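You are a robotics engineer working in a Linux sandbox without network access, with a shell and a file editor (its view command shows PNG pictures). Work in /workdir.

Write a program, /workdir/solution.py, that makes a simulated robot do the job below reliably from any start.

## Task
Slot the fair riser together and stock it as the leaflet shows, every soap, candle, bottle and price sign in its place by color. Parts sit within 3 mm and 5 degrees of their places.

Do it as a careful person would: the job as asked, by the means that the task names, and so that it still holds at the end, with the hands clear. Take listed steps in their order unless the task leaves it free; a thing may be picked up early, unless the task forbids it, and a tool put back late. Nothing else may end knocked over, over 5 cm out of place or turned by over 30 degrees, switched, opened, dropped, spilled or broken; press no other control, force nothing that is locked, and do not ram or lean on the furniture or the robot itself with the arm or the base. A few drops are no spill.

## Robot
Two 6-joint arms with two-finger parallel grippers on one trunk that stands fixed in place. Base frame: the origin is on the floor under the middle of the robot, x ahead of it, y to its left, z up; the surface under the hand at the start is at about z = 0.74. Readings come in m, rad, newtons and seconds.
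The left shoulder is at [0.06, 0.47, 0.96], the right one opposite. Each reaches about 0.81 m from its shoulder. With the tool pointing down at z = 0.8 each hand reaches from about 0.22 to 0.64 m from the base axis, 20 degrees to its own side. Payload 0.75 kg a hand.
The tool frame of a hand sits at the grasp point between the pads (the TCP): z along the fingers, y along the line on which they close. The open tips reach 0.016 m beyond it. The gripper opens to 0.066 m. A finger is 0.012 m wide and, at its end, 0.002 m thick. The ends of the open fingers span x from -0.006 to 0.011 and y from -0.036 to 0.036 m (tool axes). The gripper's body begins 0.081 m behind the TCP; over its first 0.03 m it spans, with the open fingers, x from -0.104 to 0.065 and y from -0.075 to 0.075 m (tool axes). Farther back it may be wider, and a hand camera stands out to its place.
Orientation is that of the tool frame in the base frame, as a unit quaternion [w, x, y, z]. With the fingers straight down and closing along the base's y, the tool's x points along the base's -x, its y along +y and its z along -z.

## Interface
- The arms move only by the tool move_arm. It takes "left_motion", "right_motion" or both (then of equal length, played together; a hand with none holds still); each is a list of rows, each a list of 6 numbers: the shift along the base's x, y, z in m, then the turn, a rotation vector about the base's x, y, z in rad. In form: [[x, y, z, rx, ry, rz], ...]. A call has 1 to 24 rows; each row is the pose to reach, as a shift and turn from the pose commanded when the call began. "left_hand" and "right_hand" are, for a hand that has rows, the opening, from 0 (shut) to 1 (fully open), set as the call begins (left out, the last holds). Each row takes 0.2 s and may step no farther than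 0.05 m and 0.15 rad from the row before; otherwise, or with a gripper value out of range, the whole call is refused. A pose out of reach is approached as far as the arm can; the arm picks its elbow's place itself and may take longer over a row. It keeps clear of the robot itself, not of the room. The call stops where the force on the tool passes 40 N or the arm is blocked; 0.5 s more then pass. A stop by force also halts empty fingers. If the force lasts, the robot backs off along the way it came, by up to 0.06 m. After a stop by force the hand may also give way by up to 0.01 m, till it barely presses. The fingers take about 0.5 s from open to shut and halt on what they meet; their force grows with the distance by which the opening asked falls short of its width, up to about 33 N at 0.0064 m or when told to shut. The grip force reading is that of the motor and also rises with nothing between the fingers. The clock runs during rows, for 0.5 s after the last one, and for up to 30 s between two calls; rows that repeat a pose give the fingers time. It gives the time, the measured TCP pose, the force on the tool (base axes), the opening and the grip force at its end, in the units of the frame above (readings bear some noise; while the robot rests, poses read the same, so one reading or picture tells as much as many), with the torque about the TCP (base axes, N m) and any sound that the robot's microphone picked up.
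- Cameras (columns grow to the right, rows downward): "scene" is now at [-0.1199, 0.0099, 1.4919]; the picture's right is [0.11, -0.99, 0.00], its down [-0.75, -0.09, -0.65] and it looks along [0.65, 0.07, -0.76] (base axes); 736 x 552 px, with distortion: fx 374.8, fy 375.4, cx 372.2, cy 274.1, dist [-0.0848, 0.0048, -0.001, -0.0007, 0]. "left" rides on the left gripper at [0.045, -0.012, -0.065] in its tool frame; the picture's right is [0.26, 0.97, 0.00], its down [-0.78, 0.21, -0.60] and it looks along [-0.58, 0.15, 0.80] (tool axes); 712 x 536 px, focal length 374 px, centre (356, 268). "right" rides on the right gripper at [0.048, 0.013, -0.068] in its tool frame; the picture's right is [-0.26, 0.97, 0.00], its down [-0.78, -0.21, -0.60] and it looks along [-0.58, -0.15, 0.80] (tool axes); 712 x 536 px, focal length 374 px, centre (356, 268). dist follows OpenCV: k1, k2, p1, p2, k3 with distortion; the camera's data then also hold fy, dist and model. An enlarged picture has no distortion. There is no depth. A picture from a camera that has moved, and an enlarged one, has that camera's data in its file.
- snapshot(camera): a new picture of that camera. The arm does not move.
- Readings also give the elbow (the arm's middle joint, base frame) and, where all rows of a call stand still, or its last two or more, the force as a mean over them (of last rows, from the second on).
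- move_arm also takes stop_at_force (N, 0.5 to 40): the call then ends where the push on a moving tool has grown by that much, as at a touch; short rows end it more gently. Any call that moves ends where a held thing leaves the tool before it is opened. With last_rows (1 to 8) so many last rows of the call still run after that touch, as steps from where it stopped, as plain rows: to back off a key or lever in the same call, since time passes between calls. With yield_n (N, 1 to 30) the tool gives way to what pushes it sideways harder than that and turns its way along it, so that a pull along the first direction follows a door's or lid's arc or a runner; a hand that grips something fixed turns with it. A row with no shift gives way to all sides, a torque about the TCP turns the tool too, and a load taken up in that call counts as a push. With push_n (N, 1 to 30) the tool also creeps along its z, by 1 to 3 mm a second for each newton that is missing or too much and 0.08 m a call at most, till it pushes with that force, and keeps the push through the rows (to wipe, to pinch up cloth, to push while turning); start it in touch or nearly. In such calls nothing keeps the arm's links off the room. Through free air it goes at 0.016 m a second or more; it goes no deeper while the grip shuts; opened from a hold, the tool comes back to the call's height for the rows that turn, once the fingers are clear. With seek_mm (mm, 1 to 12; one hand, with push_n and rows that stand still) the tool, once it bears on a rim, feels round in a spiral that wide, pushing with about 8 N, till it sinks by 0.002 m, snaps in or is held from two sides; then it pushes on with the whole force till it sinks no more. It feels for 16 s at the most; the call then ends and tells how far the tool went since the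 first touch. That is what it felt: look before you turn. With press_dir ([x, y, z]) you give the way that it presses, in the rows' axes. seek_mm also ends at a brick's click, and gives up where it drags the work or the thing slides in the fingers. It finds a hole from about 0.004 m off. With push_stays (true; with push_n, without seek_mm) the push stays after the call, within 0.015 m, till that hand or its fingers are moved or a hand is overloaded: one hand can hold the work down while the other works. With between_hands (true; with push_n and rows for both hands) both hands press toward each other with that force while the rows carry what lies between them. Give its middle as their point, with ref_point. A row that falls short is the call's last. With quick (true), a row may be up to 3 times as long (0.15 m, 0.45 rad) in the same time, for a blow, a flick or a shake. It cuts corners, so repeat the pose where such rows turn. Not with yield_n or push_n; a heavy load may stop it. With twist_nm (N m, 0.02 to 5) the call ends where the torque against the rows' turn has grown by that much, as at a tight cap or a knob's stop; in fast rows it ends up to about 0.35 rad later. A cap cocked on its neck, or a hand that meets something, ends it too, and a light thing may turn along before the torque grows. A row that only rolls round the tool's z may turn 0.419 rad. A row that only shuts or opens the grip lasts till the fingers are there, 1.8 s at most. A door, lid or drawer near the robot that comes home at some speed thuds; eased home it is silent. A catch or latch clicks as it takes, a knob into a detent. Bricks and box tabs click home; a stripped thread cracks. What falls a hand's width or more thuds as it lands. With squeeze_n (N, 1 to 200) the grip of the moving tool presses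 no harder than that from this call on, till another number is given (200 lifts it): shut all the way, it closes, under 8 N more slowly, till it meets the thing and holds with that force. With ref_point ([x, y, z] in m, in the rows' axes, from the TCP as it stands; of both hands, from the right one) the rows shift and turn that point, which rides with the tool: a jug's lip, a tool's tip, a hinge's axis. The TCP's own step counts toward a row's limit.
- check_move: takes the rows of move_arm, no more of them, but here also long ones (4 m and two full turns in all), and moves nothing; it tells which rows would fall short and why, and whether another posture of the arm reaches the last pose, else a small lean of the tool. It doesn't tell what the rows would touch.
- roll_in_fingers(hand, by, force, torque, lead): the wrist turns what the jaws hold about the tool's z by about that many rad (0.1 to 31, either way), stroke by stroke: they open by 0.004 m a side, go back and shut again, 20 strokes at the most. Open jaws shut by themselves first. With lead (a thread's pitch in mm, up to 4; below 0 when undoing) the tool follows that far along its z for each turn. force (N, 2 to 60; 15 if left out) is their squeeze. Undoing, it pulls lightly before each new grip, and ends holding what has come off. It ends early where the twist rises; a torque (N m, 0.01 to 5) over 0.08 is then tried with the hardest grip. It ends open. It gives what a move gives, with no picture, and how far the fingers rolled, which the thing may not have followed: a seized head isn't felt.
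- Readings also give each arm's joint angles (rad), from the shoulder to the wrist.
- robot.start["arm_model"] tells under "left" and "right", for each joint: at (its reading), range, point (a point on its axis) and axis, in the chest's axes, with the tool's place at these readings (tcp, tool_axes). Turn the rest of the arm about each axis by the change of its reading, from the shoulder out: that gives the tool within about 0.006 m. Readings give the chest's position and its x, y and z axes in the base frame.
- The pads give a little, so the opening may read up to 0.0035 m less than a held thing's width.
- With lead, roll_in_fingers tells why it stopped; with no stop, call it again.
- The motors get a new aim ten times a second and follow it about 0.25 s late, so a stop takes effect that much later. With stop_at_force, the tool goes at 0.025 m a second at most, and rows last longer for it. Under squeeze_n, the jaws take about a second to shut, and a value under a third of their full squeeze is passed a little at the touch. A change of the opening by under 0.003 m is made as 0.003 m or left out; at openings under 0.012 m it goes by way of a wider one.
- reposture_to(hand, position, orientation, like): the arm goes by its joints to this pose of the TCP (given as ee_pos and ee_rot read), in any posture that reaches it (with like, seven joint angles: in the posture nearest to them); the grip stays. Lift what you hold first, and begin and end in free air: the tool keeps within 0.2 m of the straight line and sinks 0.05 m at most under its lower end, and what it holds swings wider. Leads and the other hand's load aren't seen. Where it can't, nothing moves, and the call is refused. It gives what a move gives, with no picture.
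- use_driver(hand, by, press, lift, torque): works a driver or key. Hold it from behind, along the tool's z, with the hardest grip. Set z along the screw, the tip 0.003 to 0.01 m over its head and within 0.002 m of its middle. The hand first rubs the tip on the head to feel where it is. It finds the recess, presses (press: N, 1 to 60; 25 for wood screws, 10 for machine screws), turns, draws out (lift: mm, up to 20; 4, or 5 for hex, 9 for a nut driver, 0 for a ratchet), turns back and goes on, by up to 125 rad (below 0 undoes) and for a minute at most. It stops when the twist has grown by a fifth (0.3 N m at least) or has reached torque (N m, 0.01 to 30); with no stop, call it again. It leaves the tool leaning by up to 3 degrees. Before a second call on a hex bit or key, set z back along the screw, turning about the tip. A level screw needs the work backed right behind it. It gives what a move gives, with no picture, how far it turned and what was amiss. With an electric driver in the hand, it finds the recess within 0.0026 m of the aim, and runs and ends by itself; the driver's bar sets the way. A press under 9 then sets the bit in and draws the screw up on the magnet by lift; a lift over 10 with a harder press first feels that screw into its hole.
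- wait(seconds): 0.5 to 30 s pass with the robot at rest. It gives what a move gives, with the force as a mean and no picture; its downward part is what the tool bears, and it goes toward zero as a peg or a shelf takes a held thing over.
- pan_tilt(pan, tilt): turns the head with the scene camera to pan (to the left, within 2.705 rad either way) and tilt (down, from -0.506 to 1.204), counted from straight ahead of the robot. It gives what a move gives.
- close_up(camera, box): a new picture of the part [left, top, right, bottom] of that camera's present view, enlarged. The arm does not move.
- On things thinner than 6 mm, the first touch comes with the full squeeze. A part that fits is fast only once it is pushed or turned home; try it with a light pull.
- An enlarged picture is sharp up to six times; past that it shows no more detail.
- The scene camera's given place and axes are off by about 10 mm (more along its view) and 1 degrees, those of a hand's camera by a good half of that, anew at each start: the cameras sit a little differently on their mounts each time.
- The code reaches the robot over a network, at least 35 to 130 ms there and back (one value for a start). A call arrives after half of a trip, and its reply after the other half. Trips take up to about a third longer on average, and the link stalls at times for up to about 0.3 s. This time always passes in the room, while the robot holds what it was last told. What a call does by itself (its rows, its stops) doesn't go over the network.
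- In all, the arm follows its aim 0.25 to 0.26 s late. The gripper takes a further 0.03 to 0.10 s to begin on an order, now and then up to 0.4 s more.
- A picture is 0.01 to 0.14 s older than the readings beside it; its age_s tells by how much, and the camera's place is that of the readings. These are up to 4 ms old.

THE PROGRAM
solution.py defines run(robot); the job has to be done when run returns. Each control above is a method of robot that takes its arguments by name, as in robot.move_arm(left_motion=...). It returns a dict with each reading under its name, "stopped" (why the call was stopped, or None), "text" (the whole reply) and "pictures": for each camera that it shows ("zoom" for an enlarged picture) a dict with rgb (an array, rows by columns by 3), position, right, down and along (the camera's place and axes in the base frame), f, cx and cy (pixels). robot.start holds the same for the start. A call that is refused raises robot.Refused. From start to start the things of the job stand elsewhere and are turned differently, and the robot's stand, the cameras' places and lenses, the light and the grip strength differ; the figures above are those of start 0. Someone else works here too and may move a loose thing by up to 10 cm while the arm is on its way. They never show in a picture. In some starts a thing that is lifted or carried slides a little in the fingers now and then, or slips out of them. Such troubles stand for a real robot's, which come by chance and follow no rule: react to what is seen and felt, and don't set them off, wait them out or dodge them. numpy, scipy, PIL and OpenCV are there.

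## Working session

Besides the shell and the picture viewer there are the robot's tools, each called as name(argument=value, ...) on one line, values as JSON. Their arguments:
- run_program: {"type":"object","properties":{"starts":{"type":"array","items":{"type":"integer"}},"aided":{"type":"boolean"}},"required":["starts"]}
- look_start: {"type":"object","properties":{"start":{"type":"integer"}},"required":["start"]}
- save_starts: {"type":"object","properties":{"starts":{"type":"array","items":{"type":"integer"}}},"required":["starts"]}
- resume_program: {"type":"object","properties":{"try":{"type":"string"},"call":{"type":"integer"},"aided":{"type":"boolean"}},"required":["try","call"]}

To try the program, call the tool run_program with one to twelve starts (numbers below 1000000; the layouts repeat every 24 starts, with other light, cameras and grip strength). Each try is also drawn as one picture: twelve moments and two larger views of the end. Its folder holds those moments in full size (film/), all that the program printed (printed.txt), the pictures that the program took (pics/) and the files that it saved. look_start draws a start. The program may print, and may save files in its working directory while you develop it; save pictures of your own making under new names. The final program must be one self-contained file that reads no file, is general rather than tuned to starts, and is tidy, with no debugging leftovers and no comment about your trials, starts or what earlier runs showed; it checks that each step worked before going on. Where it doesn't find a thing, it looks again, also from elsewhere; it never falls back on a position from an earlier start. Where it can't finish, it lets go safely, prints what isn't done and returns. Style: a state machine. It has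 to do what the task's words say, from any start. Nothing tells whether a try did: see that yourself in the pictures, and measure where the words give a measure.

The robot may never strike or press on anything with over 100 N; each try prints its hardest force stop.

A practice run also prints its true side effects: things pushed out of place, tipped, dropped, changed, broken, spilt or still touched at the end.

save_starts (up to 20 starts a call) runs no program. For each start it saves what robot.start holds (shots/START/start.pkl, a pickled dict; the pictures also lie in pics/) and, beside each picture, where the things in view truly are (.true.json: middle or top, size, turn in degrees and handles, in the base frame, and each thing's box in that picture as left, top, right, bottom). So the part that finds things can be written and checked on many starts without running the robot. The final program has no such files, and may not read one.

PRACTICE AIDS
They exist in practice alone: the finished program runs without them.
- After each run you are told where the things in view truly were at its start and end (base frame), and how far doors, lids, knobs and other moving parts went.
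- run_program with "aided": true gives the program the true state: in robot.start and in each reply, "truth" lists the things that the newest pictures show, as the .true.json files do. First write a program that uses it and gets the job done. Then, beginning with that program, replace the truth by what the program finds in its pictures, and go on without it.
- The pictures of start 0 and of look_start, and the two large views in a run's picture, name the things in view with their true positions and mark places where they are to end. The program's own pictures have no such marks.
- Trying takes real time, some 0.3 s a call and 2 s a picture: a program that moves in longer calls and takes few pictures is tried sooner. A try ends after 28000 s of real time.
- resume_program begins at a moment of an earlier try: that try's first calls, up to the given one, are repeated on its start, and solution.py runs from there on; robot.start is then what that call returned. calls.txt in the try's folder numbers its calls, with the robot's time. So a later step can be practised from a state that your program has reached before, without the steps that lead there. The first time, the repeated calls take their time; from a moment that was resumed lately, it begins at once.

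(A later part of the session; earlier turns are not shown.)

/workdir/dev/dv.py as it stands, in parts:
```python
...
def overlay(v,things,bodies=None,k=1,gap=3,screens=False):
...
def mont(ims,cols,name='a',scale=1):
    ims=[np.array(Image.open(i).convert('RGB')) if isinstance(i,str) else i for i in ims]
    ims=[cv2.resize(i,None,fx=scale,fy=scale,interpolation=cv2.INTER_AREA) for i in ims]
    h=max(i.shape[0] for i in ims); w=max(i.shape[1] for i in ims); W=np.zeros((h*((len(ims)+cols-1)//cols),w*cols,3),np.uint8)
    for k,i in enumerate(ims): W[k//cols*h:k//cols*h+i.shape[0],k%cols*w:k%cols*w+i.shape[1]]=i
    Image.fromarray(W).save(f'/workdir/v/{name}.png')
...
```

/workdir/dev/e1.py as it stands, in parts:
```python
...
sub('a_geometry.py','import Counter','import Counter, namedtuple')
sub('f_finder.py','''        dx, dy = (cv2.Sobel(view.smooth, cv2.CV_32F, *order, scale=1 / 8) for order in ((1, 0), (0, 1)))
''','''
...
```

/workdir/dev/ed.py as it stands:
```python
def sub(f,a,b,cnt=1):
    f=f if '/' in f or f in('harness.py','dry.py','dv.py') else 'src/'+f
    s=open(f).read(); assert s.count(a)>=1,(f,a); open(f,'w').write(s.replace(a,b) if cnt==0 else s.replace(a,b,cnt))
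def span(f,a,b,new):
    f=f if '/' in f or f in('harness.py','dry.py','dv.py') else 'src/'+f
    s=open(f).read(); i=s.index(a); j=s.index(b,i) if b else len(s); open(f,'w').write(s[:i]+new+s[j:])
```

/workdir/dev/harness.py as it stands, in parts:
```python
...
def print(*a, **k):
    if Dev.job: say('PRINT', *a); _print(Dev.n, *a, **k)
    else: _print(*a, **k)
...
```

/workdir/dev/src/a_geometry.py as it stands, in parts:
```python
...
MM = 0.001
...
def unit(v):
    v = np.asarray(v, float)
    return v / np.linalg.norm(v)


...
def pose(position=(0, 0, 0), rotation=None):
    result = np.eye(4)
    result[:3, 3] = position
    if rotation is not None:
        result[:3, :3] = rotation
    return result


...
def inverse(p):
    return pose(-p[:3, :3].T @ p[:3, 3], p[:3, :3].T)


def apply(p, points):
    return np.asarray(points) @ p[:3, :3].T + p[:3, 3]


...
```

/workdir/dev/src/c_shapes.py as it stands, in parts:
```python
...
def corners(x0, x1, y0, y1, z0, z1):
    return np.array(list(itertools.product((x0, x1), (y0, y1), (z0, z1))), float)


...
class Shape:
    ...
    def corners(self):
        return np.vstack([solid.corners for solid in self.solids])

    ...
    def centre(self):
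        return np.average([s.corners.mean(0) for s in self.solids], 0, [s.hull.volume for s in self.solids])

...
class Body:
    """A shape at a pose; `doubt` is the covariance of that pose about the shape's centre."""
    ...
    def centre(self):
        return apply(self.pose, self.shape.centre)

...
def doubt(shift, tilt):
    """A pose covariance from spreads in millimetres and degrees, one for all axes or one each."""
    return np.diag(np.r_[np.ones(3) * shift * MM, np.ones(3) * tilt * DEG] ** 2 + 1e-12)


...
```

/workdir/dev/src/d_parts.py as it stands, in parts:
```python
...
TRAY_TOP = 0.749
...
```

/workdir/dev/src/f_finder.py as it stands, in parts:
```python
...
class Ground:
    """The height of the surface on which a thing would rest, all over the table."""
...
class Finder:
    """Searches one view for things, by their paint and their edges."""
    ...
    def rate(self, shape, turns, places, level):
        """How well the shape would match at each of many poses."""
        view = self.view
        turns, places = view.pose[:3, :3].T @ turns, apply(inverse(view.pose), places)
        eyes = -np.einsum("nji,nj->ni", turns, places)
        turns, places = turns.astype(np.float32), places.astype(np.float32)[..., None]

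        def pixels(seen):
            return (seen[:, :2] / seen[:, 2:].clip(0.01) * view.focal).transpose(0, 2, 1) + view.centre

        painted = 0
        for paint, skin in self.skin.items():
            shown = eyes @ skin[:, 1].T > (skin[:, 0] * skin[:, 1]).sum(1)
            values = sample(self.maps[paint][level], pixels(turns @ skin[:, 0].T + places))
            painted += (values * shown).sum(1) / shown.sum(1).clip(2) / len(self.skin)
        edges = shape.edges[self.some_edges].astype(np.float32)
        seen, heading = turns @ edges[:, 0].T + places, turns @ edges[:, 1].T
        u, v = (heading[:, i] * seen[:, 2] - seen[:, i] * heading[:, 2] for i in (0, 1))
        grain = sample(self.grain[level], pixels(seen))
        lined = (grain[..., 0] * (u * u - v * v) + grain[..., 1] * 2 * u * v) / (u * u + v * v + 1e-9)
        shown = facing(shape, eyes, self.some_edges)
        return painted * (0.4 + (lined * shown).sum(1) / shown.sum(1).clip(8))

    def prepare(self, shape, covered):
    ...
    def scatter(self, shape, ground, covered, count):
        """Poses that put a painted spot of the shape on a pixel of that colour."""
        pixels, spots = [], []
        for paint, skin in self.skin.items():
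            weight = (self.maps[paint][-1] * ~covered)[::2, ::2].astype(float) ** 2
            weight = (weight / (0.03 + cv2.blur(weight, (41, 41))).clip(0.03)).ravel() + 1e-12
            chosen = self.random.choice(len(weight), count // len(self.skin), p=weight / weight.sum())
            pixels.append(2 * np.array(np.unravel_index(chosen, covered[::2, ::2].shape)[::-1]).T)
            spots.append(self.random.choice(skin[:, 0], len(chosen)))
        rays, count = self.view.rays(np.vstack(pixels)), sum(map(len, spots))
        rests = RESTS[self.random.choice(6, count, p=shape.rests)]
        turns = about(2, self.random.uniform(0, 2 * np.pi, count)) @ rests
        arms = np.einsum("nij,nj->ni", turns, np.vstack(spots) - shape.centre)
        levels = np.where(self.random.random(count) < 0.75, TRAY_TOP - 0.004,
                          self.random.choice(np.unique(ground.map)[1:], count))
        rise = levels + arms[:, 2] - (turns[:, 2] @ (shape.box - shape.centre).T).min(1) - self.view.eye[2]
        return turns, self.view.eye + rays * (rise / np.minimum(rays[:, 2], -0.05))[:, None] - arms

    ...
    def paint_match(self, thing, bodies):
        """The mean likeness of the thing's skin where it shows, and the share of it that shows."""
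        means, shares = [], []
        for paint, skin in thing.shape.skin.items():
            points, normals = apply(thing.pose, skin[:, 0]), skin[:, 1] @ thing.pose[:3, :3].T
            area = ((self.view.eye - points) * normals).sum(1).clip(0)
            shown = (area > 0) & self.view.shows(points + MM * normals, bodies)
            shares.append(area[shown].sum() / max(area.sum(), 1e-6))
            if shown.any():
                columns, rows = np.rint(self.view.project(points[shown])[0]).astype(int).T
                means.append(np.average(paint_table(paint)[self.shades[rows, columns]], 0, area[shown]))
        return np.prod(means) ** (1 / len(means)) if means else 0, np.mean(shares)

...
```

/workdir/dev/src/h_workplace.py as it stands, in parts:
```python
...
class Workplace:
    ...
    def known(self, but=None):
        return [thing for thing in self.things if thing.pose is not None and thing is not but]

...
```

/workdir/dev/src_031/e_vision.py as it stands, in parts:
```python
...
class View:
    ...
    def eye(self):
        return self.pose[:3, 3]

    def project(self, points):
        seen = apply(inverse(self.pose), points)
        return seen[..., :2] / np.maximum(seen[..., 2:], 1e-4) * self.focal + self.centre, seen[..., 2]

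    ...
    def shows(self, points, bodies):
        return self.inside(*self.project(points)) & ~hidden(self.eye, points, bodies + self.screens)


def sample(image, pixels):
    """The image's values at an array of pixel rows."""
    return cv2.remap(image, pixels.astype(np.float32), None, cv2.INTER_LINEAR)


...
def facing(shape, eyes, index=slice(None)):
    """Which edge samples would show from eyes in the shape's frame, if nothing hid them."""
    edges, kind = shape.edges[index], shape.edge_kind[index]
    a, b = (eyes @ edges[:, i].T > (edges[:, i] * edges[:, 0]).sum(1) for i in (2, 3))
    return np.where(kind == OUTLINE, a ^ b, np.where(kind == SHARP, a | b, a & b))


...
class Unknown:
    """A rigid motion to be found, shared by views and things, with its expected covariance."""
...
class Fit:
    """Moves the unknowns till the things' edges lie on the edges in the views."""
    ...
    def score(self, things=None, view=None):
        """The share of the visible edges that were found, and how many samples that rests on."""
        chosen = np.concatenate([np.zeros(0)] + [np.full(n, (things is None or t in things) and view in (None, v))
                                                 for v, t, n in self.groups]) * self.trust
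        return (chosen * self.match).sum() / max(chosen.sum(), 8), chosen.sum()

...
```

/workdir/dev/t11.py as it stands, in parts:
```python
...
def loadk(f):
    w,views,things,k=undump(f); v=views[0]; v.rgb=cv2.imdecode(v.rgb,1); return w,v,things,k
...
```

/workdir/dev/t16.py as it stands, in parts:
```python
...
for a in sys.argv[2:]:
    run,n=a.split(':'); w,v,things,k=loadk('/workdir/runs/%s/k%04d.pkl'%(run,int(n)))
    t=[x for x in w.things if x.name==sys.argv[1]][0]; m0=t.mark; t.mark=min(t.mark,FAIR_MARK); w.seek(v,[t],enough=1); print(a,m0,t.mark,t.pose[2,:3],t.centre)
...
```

run_program(starts=[0,2,5,9])

```text
start 0: the program ran to its end; ended at 307 s after 176 calls; force stops 0; side effects: none; picture: runs/034_start0/film.png
truly, at the start (base frame, m): riser base middle [0.5, 0.096, 0.756], turned -90.0 degrees; stepped side middle [0.468, -0.164, 0.861], turned 0.0 degrees; stepped side middle [0.468, -0.201, 0.861], turned 0.0 degrees; front rail middle [0.465, -0.094, 0.762], turned 0.0 degrees; header sign middle [0.465, -0.128, 0.777], turned 0.0 degrees; soap shelf middle [0.465, 0.394, 0.755], turned 0.0 degrees; pink guest soap middle [0.296, 0.039, 0.77], turned 25.0 degrees; green guest soap middle [0.325, 0.181, 0.77], turned -90.0 degrees; purple guest soap middle [0.311, 0.114, 0.77], turned 144.0 degrees; pink price sign middle [0.349, -0.259, 0.771], turned -90.0 degrees; candle shelf middle [0.431, 0.501, 0.755], turned -9.0 degrees; yellow travel candle middle [0.487, -0.317, 0.766], turned -90.0 degrees; red travel candle middle [0.534, -0.403, 0.757], turned 14.0 degrees; teal travel candle middle [0.402, -0.386, 0.757], turned 162.0 degrees; yellow price sign middle [0.313, -0.259, 0.771], turned -90.0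 degrees; bottle shelf middle [0.465, 0.306, 0.755], turned 0.0 degrees
truly, at the end (base frame, m): riser base middle [0.499, 0.096, 0.756], turned -90.0 degrees; stepped side middle [0.752, -0.25, 0.772], turned 89.0 degrees; stepped side middle [0.5, 0.232, 0.865], turned 0.0 degrees; front rail middle [0.465, -0.094, 0.762], turned 0.0 degrees; header sign middle [0.465, -0.128, 0.777], turned 0.0 degrees; soap shelf middle [0.465, 0.394, 0.755], turned 0.0 degrees; pink guest soap middle [0.296, 0.039, 0.77], turned 25.0 degrees; green guest soap middle [0.325, 0.181, 0.77], turned -90.0 degrees; purple guest soap middle [0.311, 0.114, 0.77], turned 144.0 degrees; pink price sign middle [0.349, -0.259, 0.771], turned -90.0 degrees; candle shelf middle [0.431, 0.501, 0.755], turned -9.0 degrees; yellow travel candle middle [0.487, -0.317, 0.766], turned -90.0 degrees; red travel candle middle [0.534, -0.403, 0.757], turned 14.0 degrees; teal travel candle middle [0.402, -0.386, 0.757], turned 162.0 degrees; yellow price sign middle [0.313, -0.259, 0.771], turned -90.0 degrees; bottle shelf middle [0.465, 0.306, 0.755], turned 0.0 degrees
34 hand_over: forced drop
43 plan: no way to take the left side
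59 bring: forced drop
78 approach: the right side is not where it was
94 approach: the left side is not where it was
119 plan: no way to take the right side
176 approach: the blue bottle is not where it was
seated 2

start 2: the program ran to its end; ended at 570 s after 341 calls; force stops 0; side effects: none; picture: runs/034_start2/film.png
truly, at the start (base frame, m): riser base middle [0.513, 0.189, 0.756], turned -90.0 degrees; stepped side middle [0.48, -0.071, 0.861], turned 0.0 degrees; stepped side middle [0.48, -0.108, 0.861], turned 0.0 degrees; front rail middle [0.478, -0.001, 0.762], turned 0.0 degrees; header sign middle [0.478, -0.035, 0.777], turned 0.0 degrees; soap shelf middle [0.48, 0.487, 0.755], turned 0.0 degrees; pink guest soap middle [0.342, 0.09, 0.77], turned -3.0 degrees; green guest soap middle [0.339, 0.274, 0.77], turned -90.0 degrees; purple guest soap middle [0.339, 0.189, 0.77], turned -90.0 degrees; pink price sign middle [0.361, -0.166, 0.771], turned -90.0 degrees; candle shelf middle [0.47, 0.664, 0.751], turned -174.0 degrees; yellow travel candle middle [0.499, -0.224, 0.766], turned -90.0 degrees; red travel candle middle [0.569, -0.271, 0.762], turned -13.0 degrees; teal travel candle middle [0.413, -0.259, 0.764], turned -113.0 degrees; yellow price sign middle [0.325, -0.166, 0.771], turned -90.0 degrees; bottle shelf middle [0.479, 0.399, 0.755], turned 0.0 degrees
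truly, at the end (base frame, m): riser base middle [0.513, 0.189, 0.756], turned -90.0 degrees; stepped side middle [0.419, -0.036, 0.818], turned -13.0 degrees; stepped side middle [0.458, -0.014, 0.82], turned -3.0 degrees; front rail middle [0.478, -0.001, 0.762], turned 0.0 degrees; header sign middle [0.478, -0.034, 0.777], turned 0.0 degrees; soap shelf middle [0.48, 0.487, 0.755], turned 0.0 degrees; pink guest soap middle [0.342, 0.09, 0.77], turned -3.0 degrees; green guest soap middle [0.339, 0.274, 0.77], turned -90.0 degrees; purple guest soap middle [0.339, 0.189, 0.77], turned -90.0 degrees; pink price sign middle [0.361, -0.166, 0.771], turned -90.0 degrees; candle shelf middle [0.47, 0.664, 0.751], turned -174.0 degrees; yellow travel candle middle [0.499, -0.224, 0.766], turned -90.0 degrees; red travel candle middle [0.569, -0.271, 0.762], turned -13.0 degrees; teal travel candle middle [0.413, -0.259, 0.764], turned -113.0 degrees; yellow price sign middle [0.325, -0.166, 0.771], turned -90.0 degrees; bottle shelf middle [0.479, 0.399, 0.755], turned 0.0 degrees
35 hand_over: forced drop
50 approach: the left side is not where it was
67 hand_over: forced drop
108 locate: the right side is not found
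147 locate: the left side is not found
186 locate: the left side is not found
225 locate: the right side is not found
264 locate: the right side is not found
304 locate: the left side is not found
341 locate: the left side is not found
seated 1

start 5: the program ran to its end; ended at 288 s after 164 calls; force stops 0; side effects: none; picture: runs/034_start5/film.png
truly, at the start (base frame, m): riser base middle [0.45, 0.146, 0.756], turned -90.0 degrees; stepped side middle [0.418, -0.114, 0.861], turned 0.0 degrees; stepped side middle [0.418, -0.151, 0.861], turned 0.0 degrees; front rail middle [0.415, -0.044, 0.762], turned 0.0 degrees; header sign middle [0.415, -0.078, 0.777], turned 0.0 degrees; soap shelf middle [0.395, 0.437, 0.755], turned 0.0 degrees; pink guest soap middle [0.275, 0.061, 0.77], turned -90.0 degrees; green guest soap middle [0.266, 0.222, 0.77], turned 16.0 degrees; purple guest soap middle [0.278, 0.129, 0.77], turned -124.0 degrees; pink price sign middle [0.299, -0.209, 0.771], turned -90.0 degrees; candle shelf middle [0.437, 0.61, 0.753], turned 29.0 degrees; yellow travel candle middle [0.431, -0.307, 0.763], turned 99.0 degrees; red travel candle middle [0.516, -0.291, 0.766], turned 55.0 degrees; teal travel candle middle [0.334, -0.344, 0.757], turned 134.0 degrees; yellow price sign middle [0.263, -0.209, 0.771], turned -90.0 degrees; bottle shelf middle [0.415, 0.356, 0.755], turned 0.0 degrees
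truly, at the end (base frame, m): riser base middle [0.449, 0.149, 0.756], turned -91.0 degrees; stepped side middle [0.324, -0.071, 0.811], turned 20.0 degrees; stepped side middle [0.48, -0.107, 0.875], turned 8.0 degrees; front rail middle [0.415, -0.044, 0.762], turned 1.0 degrees; header sign middle [0.415, -0.079, 0.777], turned 0.0 degrees; soap shelf middle [0.395, 0.437, 0.755], turned 0.0 degrees; pink guest soap middle [0.275, 0.061, 0.77], turned -90.0 degrees; green guest soap middle [0.547, 0.541, 0.77], turned -91.0 degrees; purple guest soap middle [0.278, 0.129, 0.77], turned -124.0 degrees; pink price sign middle [0.299, -0.209, 0.771], turned -90.0 degrees; candle shelf middle [0.437, 0.61, 0.753], turned 29.0 degrees; yellow travel candle middle [0.431, -0.307, 0.763], turned 99.0 degrees; red travel candle middle [0.516, -0.291, 0.766], turned 55.0 degrees; teal travel candle middle [0.334, -0.344, 0.757], turned 134.0 degrees; yellow price sign middle [0.263, -0.209, 0.771], turned -90.0 degrees; bottle shelf middle [0.415, 0.356, 0.755], turned 0.0 degrees
34 hand_over: forced drop
74 bring: forced drop
117 locate: the right side is not found
128 approach: the left side is not where it was
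CRASH File "solution.py", line 1059, in paint_match|means.append(np.average(paint_table(paint)[self.shades[rows, columns]], 0, area[shown]))|IndexError: index 712 is out of bounds for axis 1 with size 712|
seated 1

start 9: the program ran to its end; ended at 191 s after 122 calls; force stops 0; side effects: none; picture: runs/034_start9/film.png
truly, at the start (base frame, m): riser base middle [0.5, 0.246, 0.756], turned -90.0 degrees; stepped side middle [0.468, -0.014, 0.861], turned 0.0 degrees; stepped side middle [0.468, -0.051, 0.861], turned 0.0 degrees; front rail middle [0.465, 0.056, 0.762], turned 0.0 degrees; header sign middle [0.465, 0.022, 0.777], turned 0.0 degrees; soap shelf middle [0.465, 0.544, 0.755], turned 0.0 degrees; pink guest soap middle [0.304, 0.144, 0.77], turned 47.0 degrees; green guest soap middle [0.325, 0.331, 0.77], turned -90.0 degrees; purple guest soap middle [0.298, 0.246, 0.77], turned -88.0 degrees; pink price sign middle [0.349, -0.109, 0.771], turned -90.0 degrees; candle shelf middle [0.487, 0.641, 0.755], turned -177.0 degrees; yellow travel candle middle [0.478, -0.238, 0.757], turned 88.0 degrees; red travel candle middle [0.566, -0.225, 0.757], turned -138.0 degrees; teal travel candle middle [0.373, -0.192, 0.766], turned -30.0 degrees; yellow price sign middle [0.313, -0.109, 0.771], turned -90.0 degrees; bottle shelf middle [0.465, 0.456, 0.755], turned 0.0 degrees
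truly, at the end (base frame, m): riser base middle [0.5, 0.246, 0.756], turned -90.0 degrees; stepped side middle [0.569, 0.124, 0.764], turned -27.0 degrees; stepped side middle [0.543, 0.181, 0.766], turned -9.0 degrees; front rail middle [0.465, 0.056, 0.762], turned 0.0 degrees; header sign middle [0.465, 0.021, 0.777], turned 0.0 degrees; soap shelf middle [0.465, 0.544, 0.755], turned 0.0 degrees; pink guest soap middle [0.304, 0.144, 0.77], turned 47.0 degrees; green guest soap middle [0.325, 0.331, 0.77], turned -90.0 degrees; purple guest soap middle [0.298, 0.246, 0.77], turned -88.0 degrees; pink price sign middle [0.349, -0.109, 0.771], turned -90.0 degrees; candle shelf middle [0.487, 0.641, 0.755], turned -177.0 degrees; yellow travel candle middle [0.478, -0.238, 0.757], turned 88.0 degrees; red travel candle middle [0.566, -0.225, 0.757], turned -138.0 degrees; teal travel candle middle [0.373, -0.192, 0.766], turned -30.0 degrees; yellow price sign middle [0.313, -0.109, 0.771], turned -90.0 degrees; bottle shelf middle [0.465, 0.456, 0.755], turned 0.0 degrees
34 bring: forced drop
77 plan: no way to take the left side
93 bring: forced drop
108 plan: no way to take the right side
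116 plan: no way to take the left side
122 plan: no way to take the right side
seated 1
```

```bash
cd /workdir/dev; cat > t17.py <<'EOF'
from dv import *
# python t17.py scale cols run:n ... : raw seek pictures, cropped to the tray
ims=[]
for a in sys.argv[3:]:
    run,n=a.split(':'); f=[f for f in sorted(glob.glob('/workdir/runs/%s/o*_seek.jpg'%run)) if int(f.split('/')[-1][1:5])>=int(n) and Image.open(f).size[0]>900][0]; print(f); ims.append(f)
mont(ims,int(sys.argv[2]),scale=float(sys.argv[1]))
EOF
python t17.py 0.62 2 034_start0:35 034_start0:60 034_start2:36 034_start2:68 034_start5:35 034_start5:75 034_start9:35 034_start9:94
```

```text
/workdir/runs/034_start0/o0040_seek.jpg
/workdir/runs/034_start0/o0065_seek.jpg
/workdir/runs/034_start2/o0042_seek.jpg
/workdir/runs/034_start2/o0073_seek.jpg
/workdir/runs/034_start5/o0040_seek.jpg
/workdir/runs/034_start5/o0080_seek.jpg
/workdir/runs/034_start9/o0040_seek.jpg
/workdir/runs/034_start9/o0099_seek.jpg
```

View /workdir/v/a.png

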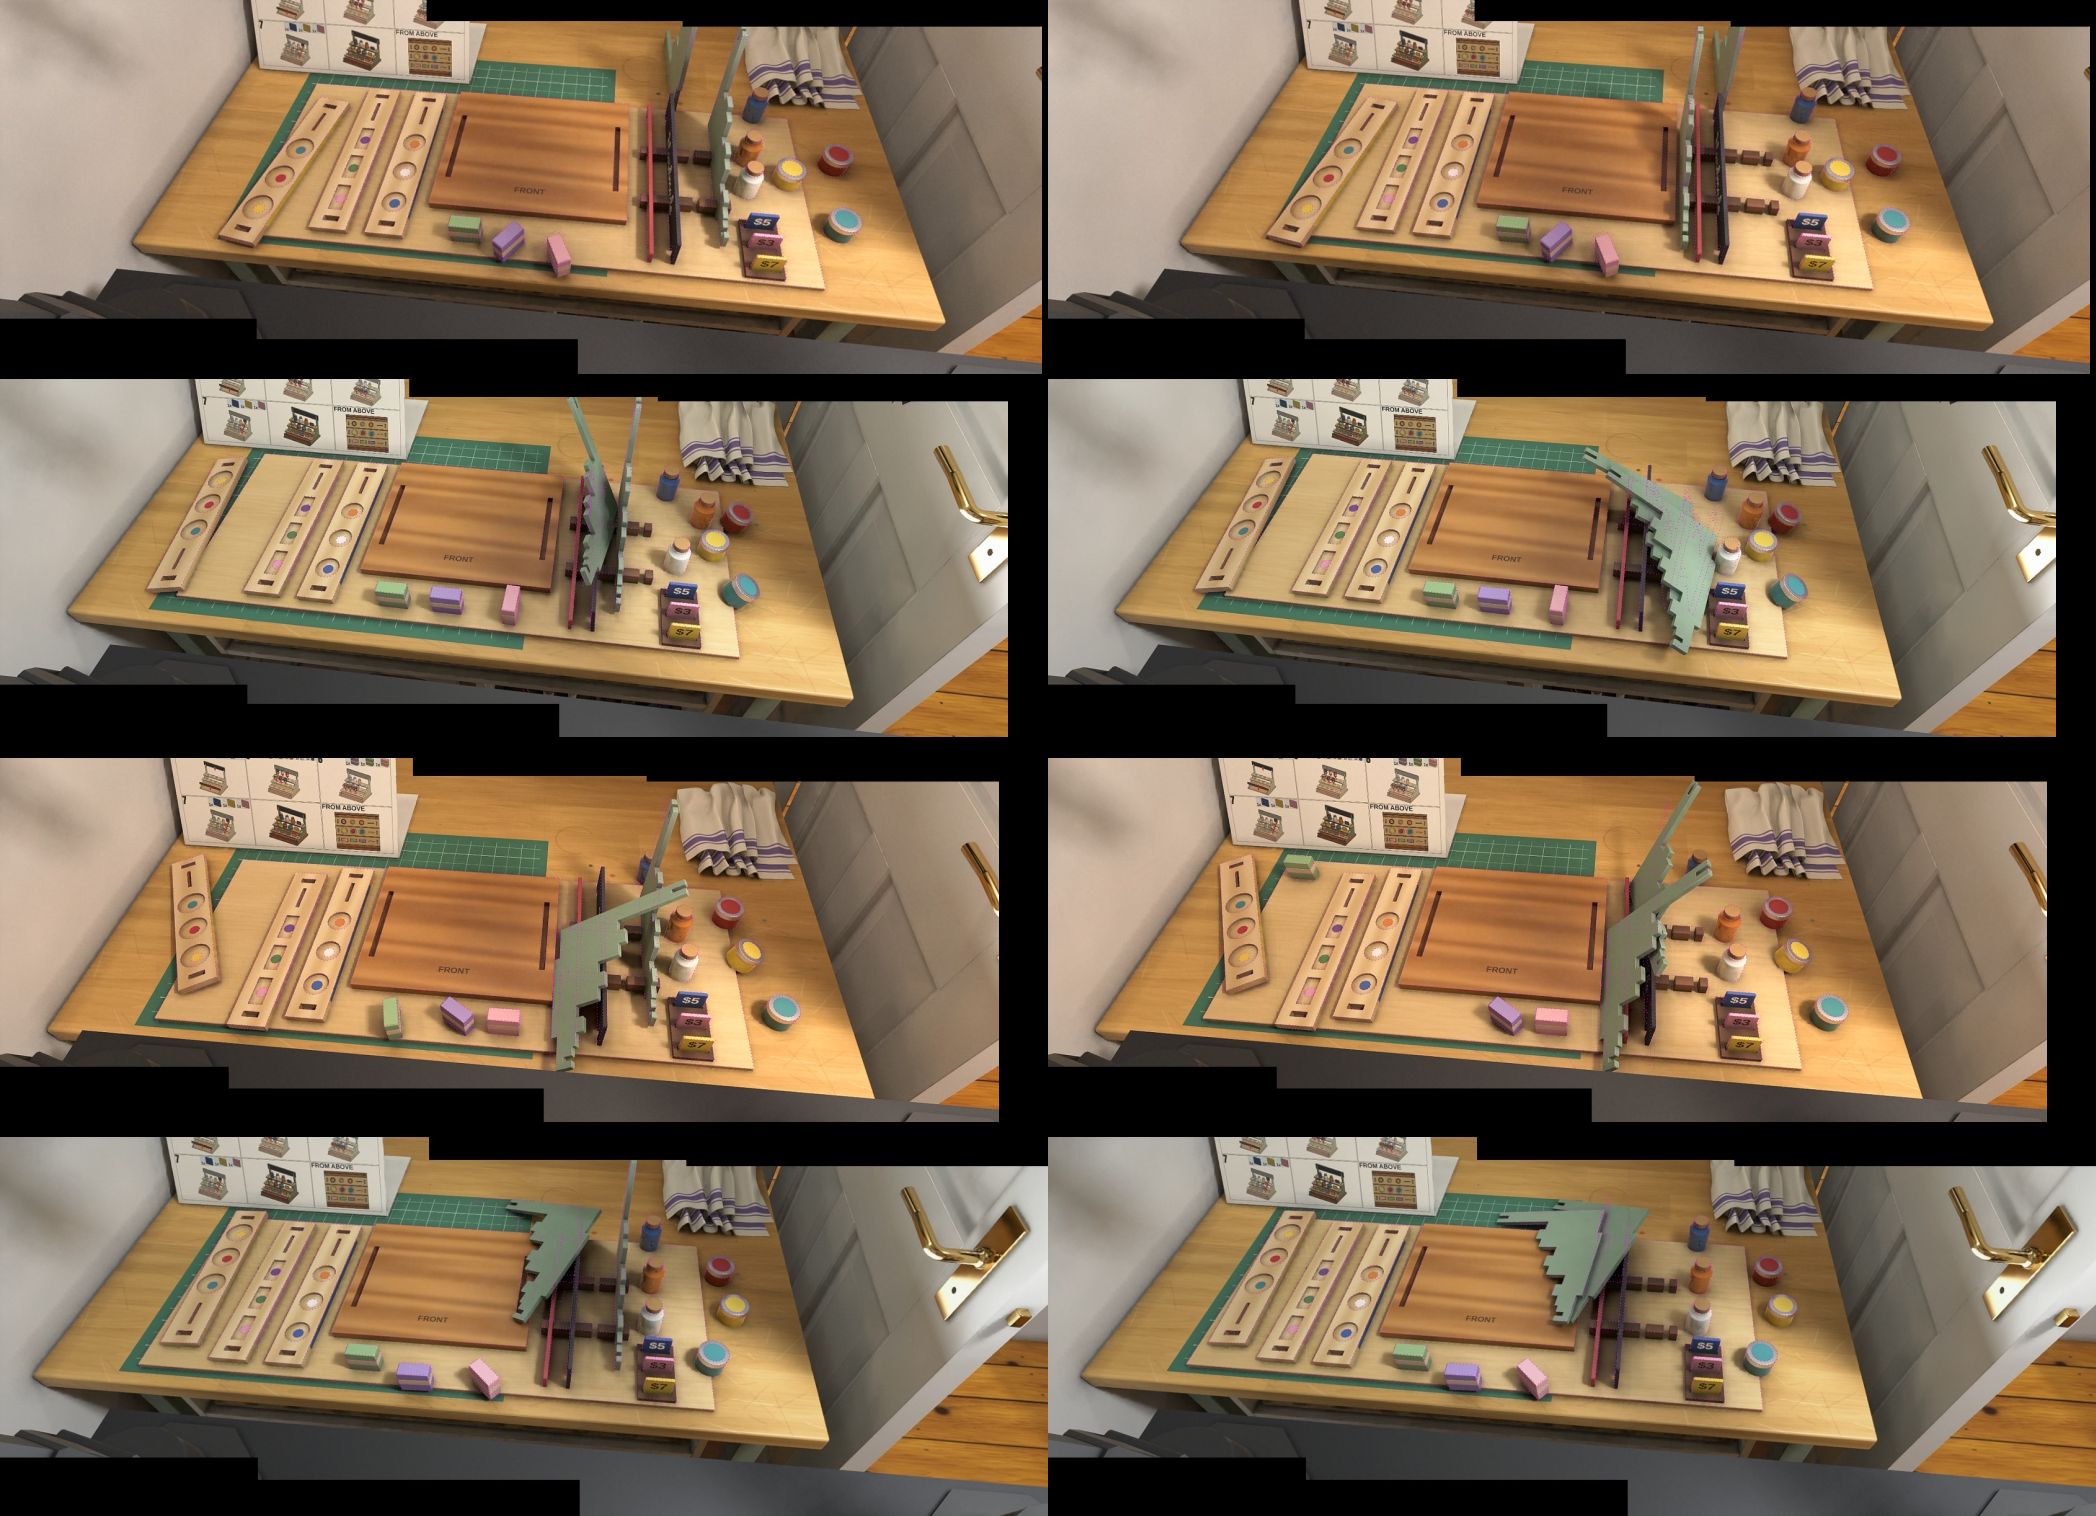

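```bash
cd /workdir/dev; python - <<'EOF'
from ed import *
sub('f_finder.py','''                columns, rows = np.rint(self.view.project(points[shown])[0]).astype(int).T
''','''                columns, rows = np.rint(self.view.project(points[shown])[0].clip(0, self.view.size - 1)).astype(int).T
''')
EOF
cat > t18.py <<'EOF'
from dv import *
from t11 import loadk
import dv
PW=float(os.environ.get('PW',2)); AW=float(os.environ.get('AW',0.5)); CNT=int(os.environ.get('CNT',20000)); BASE=float(os.environ.get('BASE',0.4))
def rate(self, shape, turns, places, level):
    view = self.view
    turns, places = view.pose[:3, :3].T @ turns, apply(inverse(view.pose), places)
    eyes = -np.einsum("nji,nj->ni", turns, places)
    turns, places = turns.astype(np.float32), places.astype(np.float32)[..., None]
    def pixels(seen):
        return (seen[:, :2] / seen[:, 2:].clip(0.01) * view.focal).transpose(0, 2, 1) + view.centre
    painted = 0; area=0
    for paint, skin in self.skin.items():
        shown = (eyes @ skin[:, 1].T - (skin[:, 0] * skin[:, 1]).sum(1)).clip(0)/np.linalg.norm(eyes,axis=1)[:,None]
        values = sample(self.maps[paint][level], pixels(turns @ skin[:, 0].T + places))
        painted += (values * shown).sum(1) / shown.sum(1).clip(0.5) / len(self.skin); area+=shown.mean(1)
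    edges = shape.edges[self.some_edges].astype(np.float32)
    seen, heading = turns @ edges[:, 0].T + places, turns @ edges[:, 1].T
    u, v = (heading[:, i] * seen[:, 2] - seen[:, i] * heading[:, 2] for i in (0, 1))
    grain = sample(self.grain[level], pixels(seen))
    lined = (grain[..., 0] * (u * u - v * v) + grain[..., 1] * 2 * u * v) / (u * u + v * v + 1e-9)
    shown = facing(shape, eyes, self.some_edges)
    return painted**PW * area**AW * (BASE + (lined * shown).sum(1) / shown.sum(1).clip(8))
def tumble(self, thing, others):
    shape=thing.shape; ground = Ground(self.bench, others); eye=self.view.eye
    covered = self.covered([o for o in others if not o.shape.bears_things] + self.view.screens + [self.room])
    self.prepare(shape, covered)
    pixels, spots = [], []; count=CNT
    for paint, skin in self.skin.items():
        weight = (self.maps[paint][-1] * ~covered)[::2, ::2].astype(float) ** 2
        weight = weight.ravel()**2+1e-12 if os.environ.get('NW') else (weight / (0.03 + cv2.blur(weight, (41, 41))).clip(0.03)).ravel() + 1e-12
        chosen = self.random.choice(len(weight), count // len(self.skin), p=weight / weight.sum())
        pixels.append(2 * np.array(np.unravel_index(chosen, covered[::2, ::2].shape)[::-1]).T)
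        spots.append(self.random.choice(skin[:, 0], len(chosen)))
    rays, count = self.view.rays(np.vstack(pixels)), sum(map(len, spots))
    turns=Rotation.random(count,random_state=self.random).as_matrix(); hull=shape.corners[ConvexHull(shape.corners).vertices]-shape.centre
    arms = np.einsum("nij,nj->ni", turns, np.vstack(spots) - shape.centre)
    rise = TRAY_TOP + arms[:, 2] - (turns[:, 2] @ hull.T).min(1) - eye[2]
    centres= eye + rays * (rise / np.minimum(rays[:, 2], -0.05))[:, None] - arms
    for level, step in ((0, 1), (0,1), (0,0.8), (0, 0.6), (0,0.4), (1, 0.3), (1, 0.2), (1,0.15), (2, 0.1), (2, 0)):
        z = TRAY_TOP - (turns[:, 2] @ hull.T).min(1)
        centres=eye+(centres-eye)*((z-eye[2])/(centres[:,2]-eye[2]))[:,None]
        sc=rate(self,shape, turns, centres - turns @ shape.centre, level); order = np.argsort(-sc)[:1500]
        leaders, chosen = [], []
        while len(order) and len(leaders) < (NL if step>0.25 else 6):
            parallel = (turns[order] * turns[order[0]]).sum(1)[:, [2] if shape.is_round else [0, 2]] > 0.85
            alike = (np.linalg.norm(centres[order] - centres[order[0]], axis=1) < 0.04) & parallel.all(1)
            leaders.append(order[0])
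            chosen += list(order[alike][:4])
            order = order[~alike]
        if step:
            children = np.repeat(chosen, KID)
            noise = self.random.standard_normal((len(children), 6)) * step * (np.arange(len(children)) % KID > 0)[:, None]
            turns = Rotation.from_rotvec(noise[:,3:]*0.2).as_matrix() @ turns[children]
            centres = centres[children] + noise[:,:3] * (7 * MM + 0.05 * shape.radius)
    best=(0,None)
    for i in leaders:
        trial=Body(thing.name,shape,pose(centres[i] - turns[i] @ shape.centre, turns[i]))
        for k in (1,0.4):
            ray=unit(trial.centre-eye); D=doubt(4*k,5*k); D[:3,:3]+=np.outer(ray,ray)*(0.02*k)**2
            u=Unknown([trial],trial.centre,D); e,sup=Fit([self.view],[trial],others+[trial,self.bench],[u]).score()
        best=max(best,(e*self.painted(trial,others)*min(1,sup/20),trial,e,leaders.index(i)),key=lambda r:r[0])
    return best
NL=int(os.environ.get('NL',30)); KID=int(os.environ.get('KID',30))
CASES=[('034_start0',40,'left side'),('034_start2',42,'left side'),('034_start2',73,'right side'),('034_start5',40,'left side'),('034_start5',80,'right side'),('034_start9',40,'left side'),('034_start9',99,'right side')]
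if sys.argv[0].endswith('t18.py'):
  ims=[]
  for run,n,name in CASES:
    w,v,things,k=loadk('/workdir/runs/%s/k%04d.pkl'%(run,n)); t=[x for x in w.things if x.name==name][0]; out=[]; res=[]
    fd=Finder(v,w.bench,w.room,w.known())
    for rep in range(int(os.environ.get('R',3))):
        t0=time.time(); r=tumble(fd,t,w.known(but=t)); res.append(r); out.append('%.2f/%.2f#%d'%(r[0],r[2],r[3]) if r[1] else '0')
    r=max(res,key=lambda r:r[0]); print(run,n,*out,'%.1fs'%(time.time()-t0),r[1].centre,r[1].pose[2,:3])
    im=overlay(v,[r[1]],w.known(but=t)+[r[1]],k=2,gap=2); c=(v.project(r[1].centre[None])[0][0]*2).astype(int); ims.append(im[max(c[1]-330,0):c[1]+270,max(c[0]-230,0):c[0]+230])
  mont(ims,4,scale=0.8)
EOF
python t18.py
```

```text
034_start0 40 0.54/0.73#2 0.56/0.78#4 0.38/0.58#2 0.5s [ 0.71 -0.16  0.85] [-0.93 -0.01  0.36]
034_start2 42 0.60/0.69#1 0.65/0.73#2 0.66/0.74#2 0.5s [ 0.57 -0.02  0.91] [-0.16  0.35 -0.92]
034_start2 73 0.70/0.75#0 0.40/0.44#1 0.71/0.76#0 0.5s [ 0.42 -0.1   0.8 ] [-0.1  -0.89  0.44]
034_start5 40 0.17/0.28#0 0.29/0.30#5 0.81/0.84#0 0.5s [ 0.37 -0.06  0.8 ] [-0.03  0.79  0.61]
034_start5 80 0.65/0.77#3 0.75/0.84#1 0.55/0.64#0 0.4s [ 0.37 -0.05  0.8 ] [-0.   0.6  0.8]
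034_start9 40 0.74/0.82#0 0.74/0.82#0 0.74/0.82#0 0.4s [0.59 0.08 0.79] [ 0.19 -0.91 -0.36]
034_start9 99 0.68/0.72#3 0.62/0.72#0 0.67/0.74#2 0.5s [0.56 0.13 0.81] [ 0.03 -0.97 -0.25]
```

View /workdir/v/a.png

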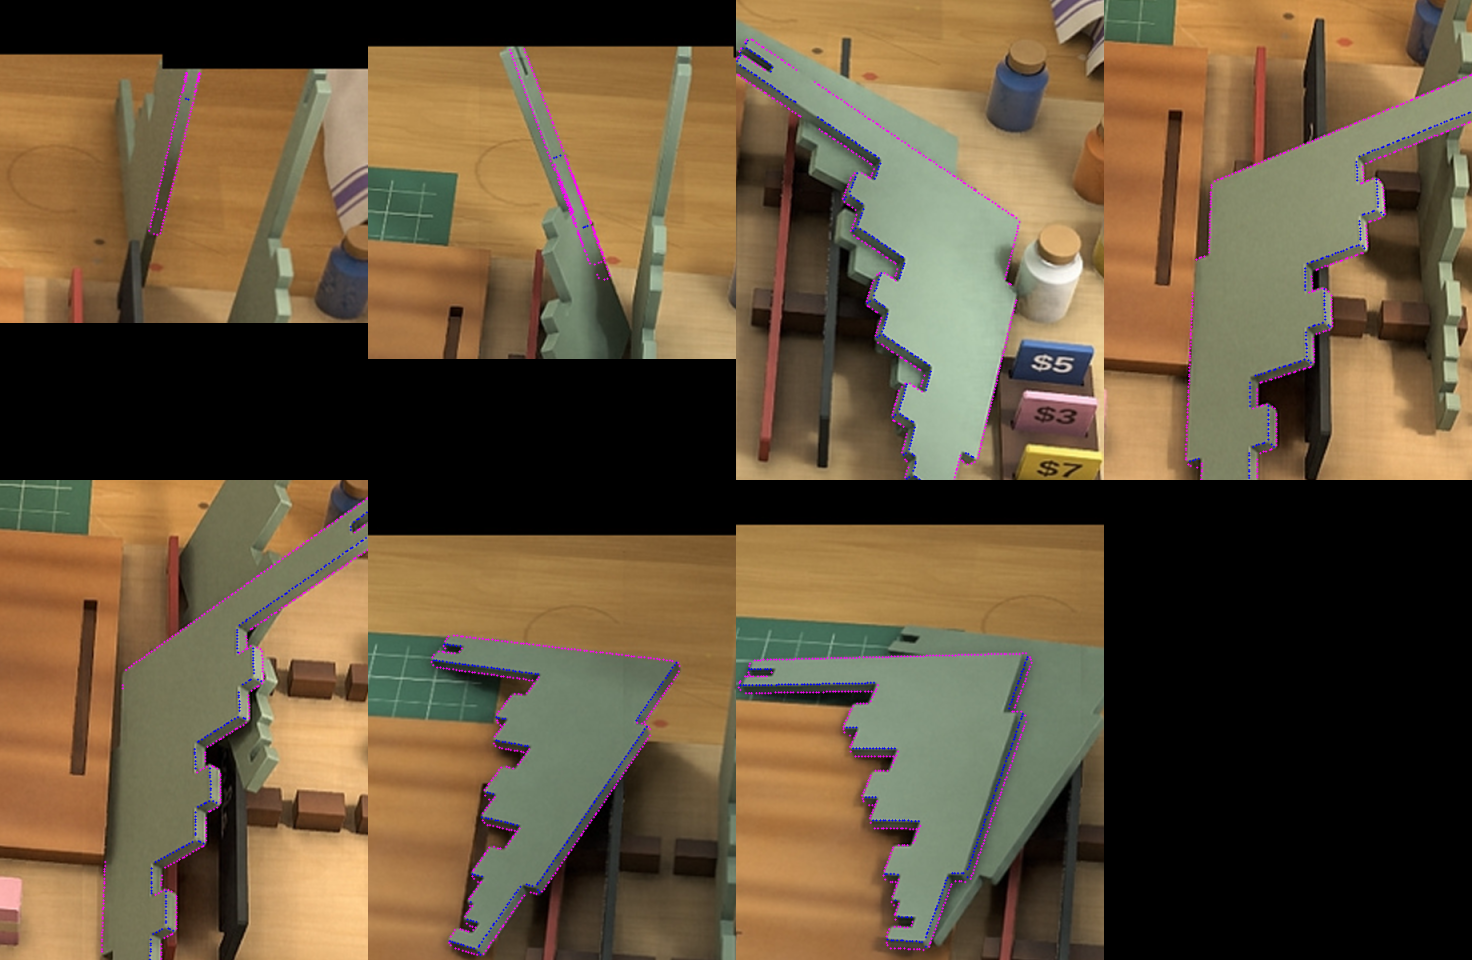

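```bash
cd /workdir/dev; python - <<'EOF'
from ed import *
sub('./t18.py',"best=max(best,(e*self.painted(trial,others)*min(1,sup/20),trial,e,leaders.index(i)),key=lambda r:r[0])",
"""sk=np.vstack(list(shape.skin.values())); p,nm=apply(trial.pose,sk[:,0]),sk[:,1]@trial.pose[:3,:3].T; a=(nm@unit(eye-trial.centre)).clip(0)*self.view.shows(p+MM*nm,others)
        best=max(best,(e*e*self.painted(trial,others)*min(1,sup/20)*(a.mean()/0.4)**0.3,trial,e,leaders.index(i)),key=lambda r:r[0])""")
sub('./t18.py',"(NL if step>0.25 else 6)","(NL if step>0.25 else NF)")
sub('./t18.py',"NL=int(","NF=int(os.environ.get('NF',6)); NL=int(")
EOF
for c in "CNT=20000" "CNT=60000 NL=60 NF=10" "CNT=60000 NL=60 NF=10 BASE=0.1" "CNT=60000 NL=60 NF=10 BASE=0.1 PW=3 AW=0.7" "CNT=60000 NL=60 NF=10 BASE=0.1 NW=1"; do echo $c; env $c R=5 python t18.py | cut -c5-; done
```

```text
CNT=20000
start0 40 0.30/0.73#2 0.31/0.78#4 0.18/0.58#2 0.29/0.74#1 0.24/0.67#2 0.4s [ 0.71 -0.16  0.85] [-0.93 -0.01  0.36]
start2 42 0.33/0.69#1 0.36/0.73#2 0.37/0.74#2 0.38/0.75#0 0.30/0.67#5 0.5s [ 0.63 -0.02  0.85] [-0.89 -0.35  0.3 ]
start2 73 0.49/0.75#0 0.13/0.44#1 0.50/0.76#0 0.19/0.59#4 0.51/0.77#0 0.4s [ 0.42 -0.1   0.8 ] [-0.11 -0.89  0.44]
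start5 40 0.04/0.28#0 0.07/0.30#5 0.63/0.84#0 0.07/0.30#2 0.12/0.42#1 0.5s [ 0.37 -0.06  0.8 ] [-0.03  0.79  0.61]
start5 80 0.39/0.77#3 0.55/0.84#1 0.28/0.64#0 0.27/0.65#0 0.38/0.77#0 0.4s [ 0.37 -0.05  0.8 ] [-0.   0.6  0.8]
start9 40 0.56/0.82#0 0.55/0.82#0 0.55/0.82#0 0.56/0.83#2 0.55/0.82#0 0.5s [0.59 0.08 0.79] [ 0.19 -0.91 -0.36]
start9 99 0.46/0.72#3 0.39/0.72#0 0.45/0.74#2 0.46/0.77#2 0.10/0.41#3 0.5s [0.6  0.14 0.76] [ 0.1  -0.96 -0.27]
CNT=60000 NL=60 NF=10
CNT=60000 NL=60 NF=10 BASE=0.1
CNT=60000 NL=60 NF=10 BASE=0.1 PW=3 AW=0.7
CNT=60000 NL=60 NF=10 BASE=0.1 NW=1Traceback (most recent call last):
  File "/workdir/dev/t18.py", line 73, in <module>
    t0=time.time(); r=tumble(fd,t,w.known(but=t)); res.append(r); out.append('%.2f/%.2f#%d'%(r[0],r[2],r[3]) if r[1] else '0')
                      ~~~~~~^^^^^^^^^^^^^^^^^^^^^
  File "/workdir/dev/t18.py", line 43, in tumble
    sc=rate(self,shape, turns, centres - turns @ shape.centre, level); order = np.argsort(-sc)[:1500]
  File "/workdir/dev/t18.py", line 15, in rate
    values = sample(self.maps[paint][level], pixels(turns @ skin[:, 0].T + places))
  File "/workdir/dev/src/e_vision.py", line 47, in sample
    return cv2.remap(image, pixels.astype(np.float32), None, cv2.INTER_LINEAR)
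           ~~~~~~~~~^^^^^^^^^^^^^^^^^^^^^^^^^^^^^^^^^^^^^^^^^^^^^^^^^^^^^^^^^^
cv2.error: OpenCV(4.12.0) /io/opencv/modules/imgproc/src/imgwarp.cpp:1713: error: (-215:Assertion failed) dst.cols < SHRT_MAX && dst.rows < SHRT_MAX && src.cols < SHRT_MAX && src.rows < SHRT_MAX in function 'remap'

Traceback (most recent call last):
  File "/workdir/dev/t18.py", line 73, in <module>
    t0=time.time(); r=tumble(fd,t,w.known(but=t)); res.append(r); out.append('%.2f/%.2f#%d'%(r[0],r[2],r[3]) if r[1] else '0')
                      ~~~~~~^^^^^^^^^^^^^^^^^^^^^
  File "/workdir/dev/t18.py", line 43, in tumble
    sc=rate(self,shape, turns, centres - turns @ shape.centre, level); order = np.argsort(-sc)[:1500]
  File "/workdir/dev/t18.py", line 15, in rate
    values = sample(self.maps[paint][level], pixels(turns @ skin[:, 0].T + places))
  File "/workdir/dev/src/e_vision.py", line 47, in sample
    return cv2.remap(image, pixels.astype(np.float32), None, cv2.INTER_LINEAR)
           ~~~~~~~~~^^^^^^^^^^^^^^^^^^^^^^^^^^^^^^^^^^^^^^^^^^^^^^^^^^^^^^^^^^
cv2.error: OpenCV(4.12.0) /io/opencv/modules/imgproc/src/imgwarp.cpp:1713: error: (-215:Assertion failed) dst.cols < SHRT_MAX && dst.rows < SHRT_MAX && src.cols < SHRT_MAX && src.rows < SHRT_MAX in function 'remap'

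Traceback (most recent call last):
  File "/workdir/dev/t18.py", line 73, in <module>
    t0=time.time(); r=tumble(fd,t,w.known(but=t)); res.append(r); out.append('%.2f/%.2f#%d'%(r[0],r[2],r[3]) if r[1] else '0')
                      ~~~~~~^^^^^^^^^^^^^^^^^^^^^
  File "/workdir/dev/t18.py", line 43, in tumble
    sc=rate(self,shape, turns, centres - turns @ shape.centre, level); order = np.argsort(-sc)[:1500]
  File "/workdir/dev/t18.py", line 15, in rate
    values = sample(self.maps[paint][level], pixels(turns @ skin[:, 0].T + places))
  File "/workdir/dev/src/e_vision.py", line 47, in sample
    return cv2.remap(image, pixels.astype(np.float32), None, cv2.INTER_LINEAR)
           ~~~~~~~~~^^^^^^^^^^^^^^^^^^^^^^^^^^^^^^^^^^^^^^^^^^^^^^^^^^^^^^^^^^
cv2.error: OpenCV(4.12.0) /io/opencv/modules/imgproc/src/imgwarp.cpp:1713: error: (-215:Assertion failed) dst.cols < SHRT_MAX && dst.rows < SHRT_MAX && src.cols < SHRT_MAX && src.rows < SHRT_MAX in function 'remap'

Traceback (most recent call last):
  File "/workdir/dev/t18.py", line 73, in <module>
    t0=time.time(); r=tumble(fd,t,w.known(but=t)); res.append(r); out.append('%.2f/%.2f#%d'%(r[0],r[2],r[3]) if r[1] else '0')
                      ~~~~~~^^^^^^^^^^^^^^^^^^^^^
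  File "/workdir/dev/t18.py", line 43, in tumble
    sc=rate(self,shape, turns, centres - turns @ shape.centre, level); order = np.argsort(-sc)[:1500]
  File "/workdir/dev/t18.py", line 15, in rate
    values = sample(self.maps[paint][level], pixels(turns @ skin[:, 0].T + places))
  File "/workdir/dev/src/e_vision.py", line 47, in sample
    return cv2.remap(image, pixels.astype(np.float32), None, cv2.INTER_LINEAR)
           ~~~~~~~~~^^^^^^^^^^^^^^^^^^^^^^^^^^^^^^^^^^^^^^^^^^^^^^^^^^^^^^^^^^
cv2.error: OpenCV(4.12.0) /io/opencv/modules/imgproc/src/imgwarp.cpp:1713: error: (-215:Assertion failed) dst.cols < SHRT_MAX && dst.rows < SHRT_MAX && src.cols < SHRT_MAX && src.rows < SHRT_MAX in function 'remap'
```

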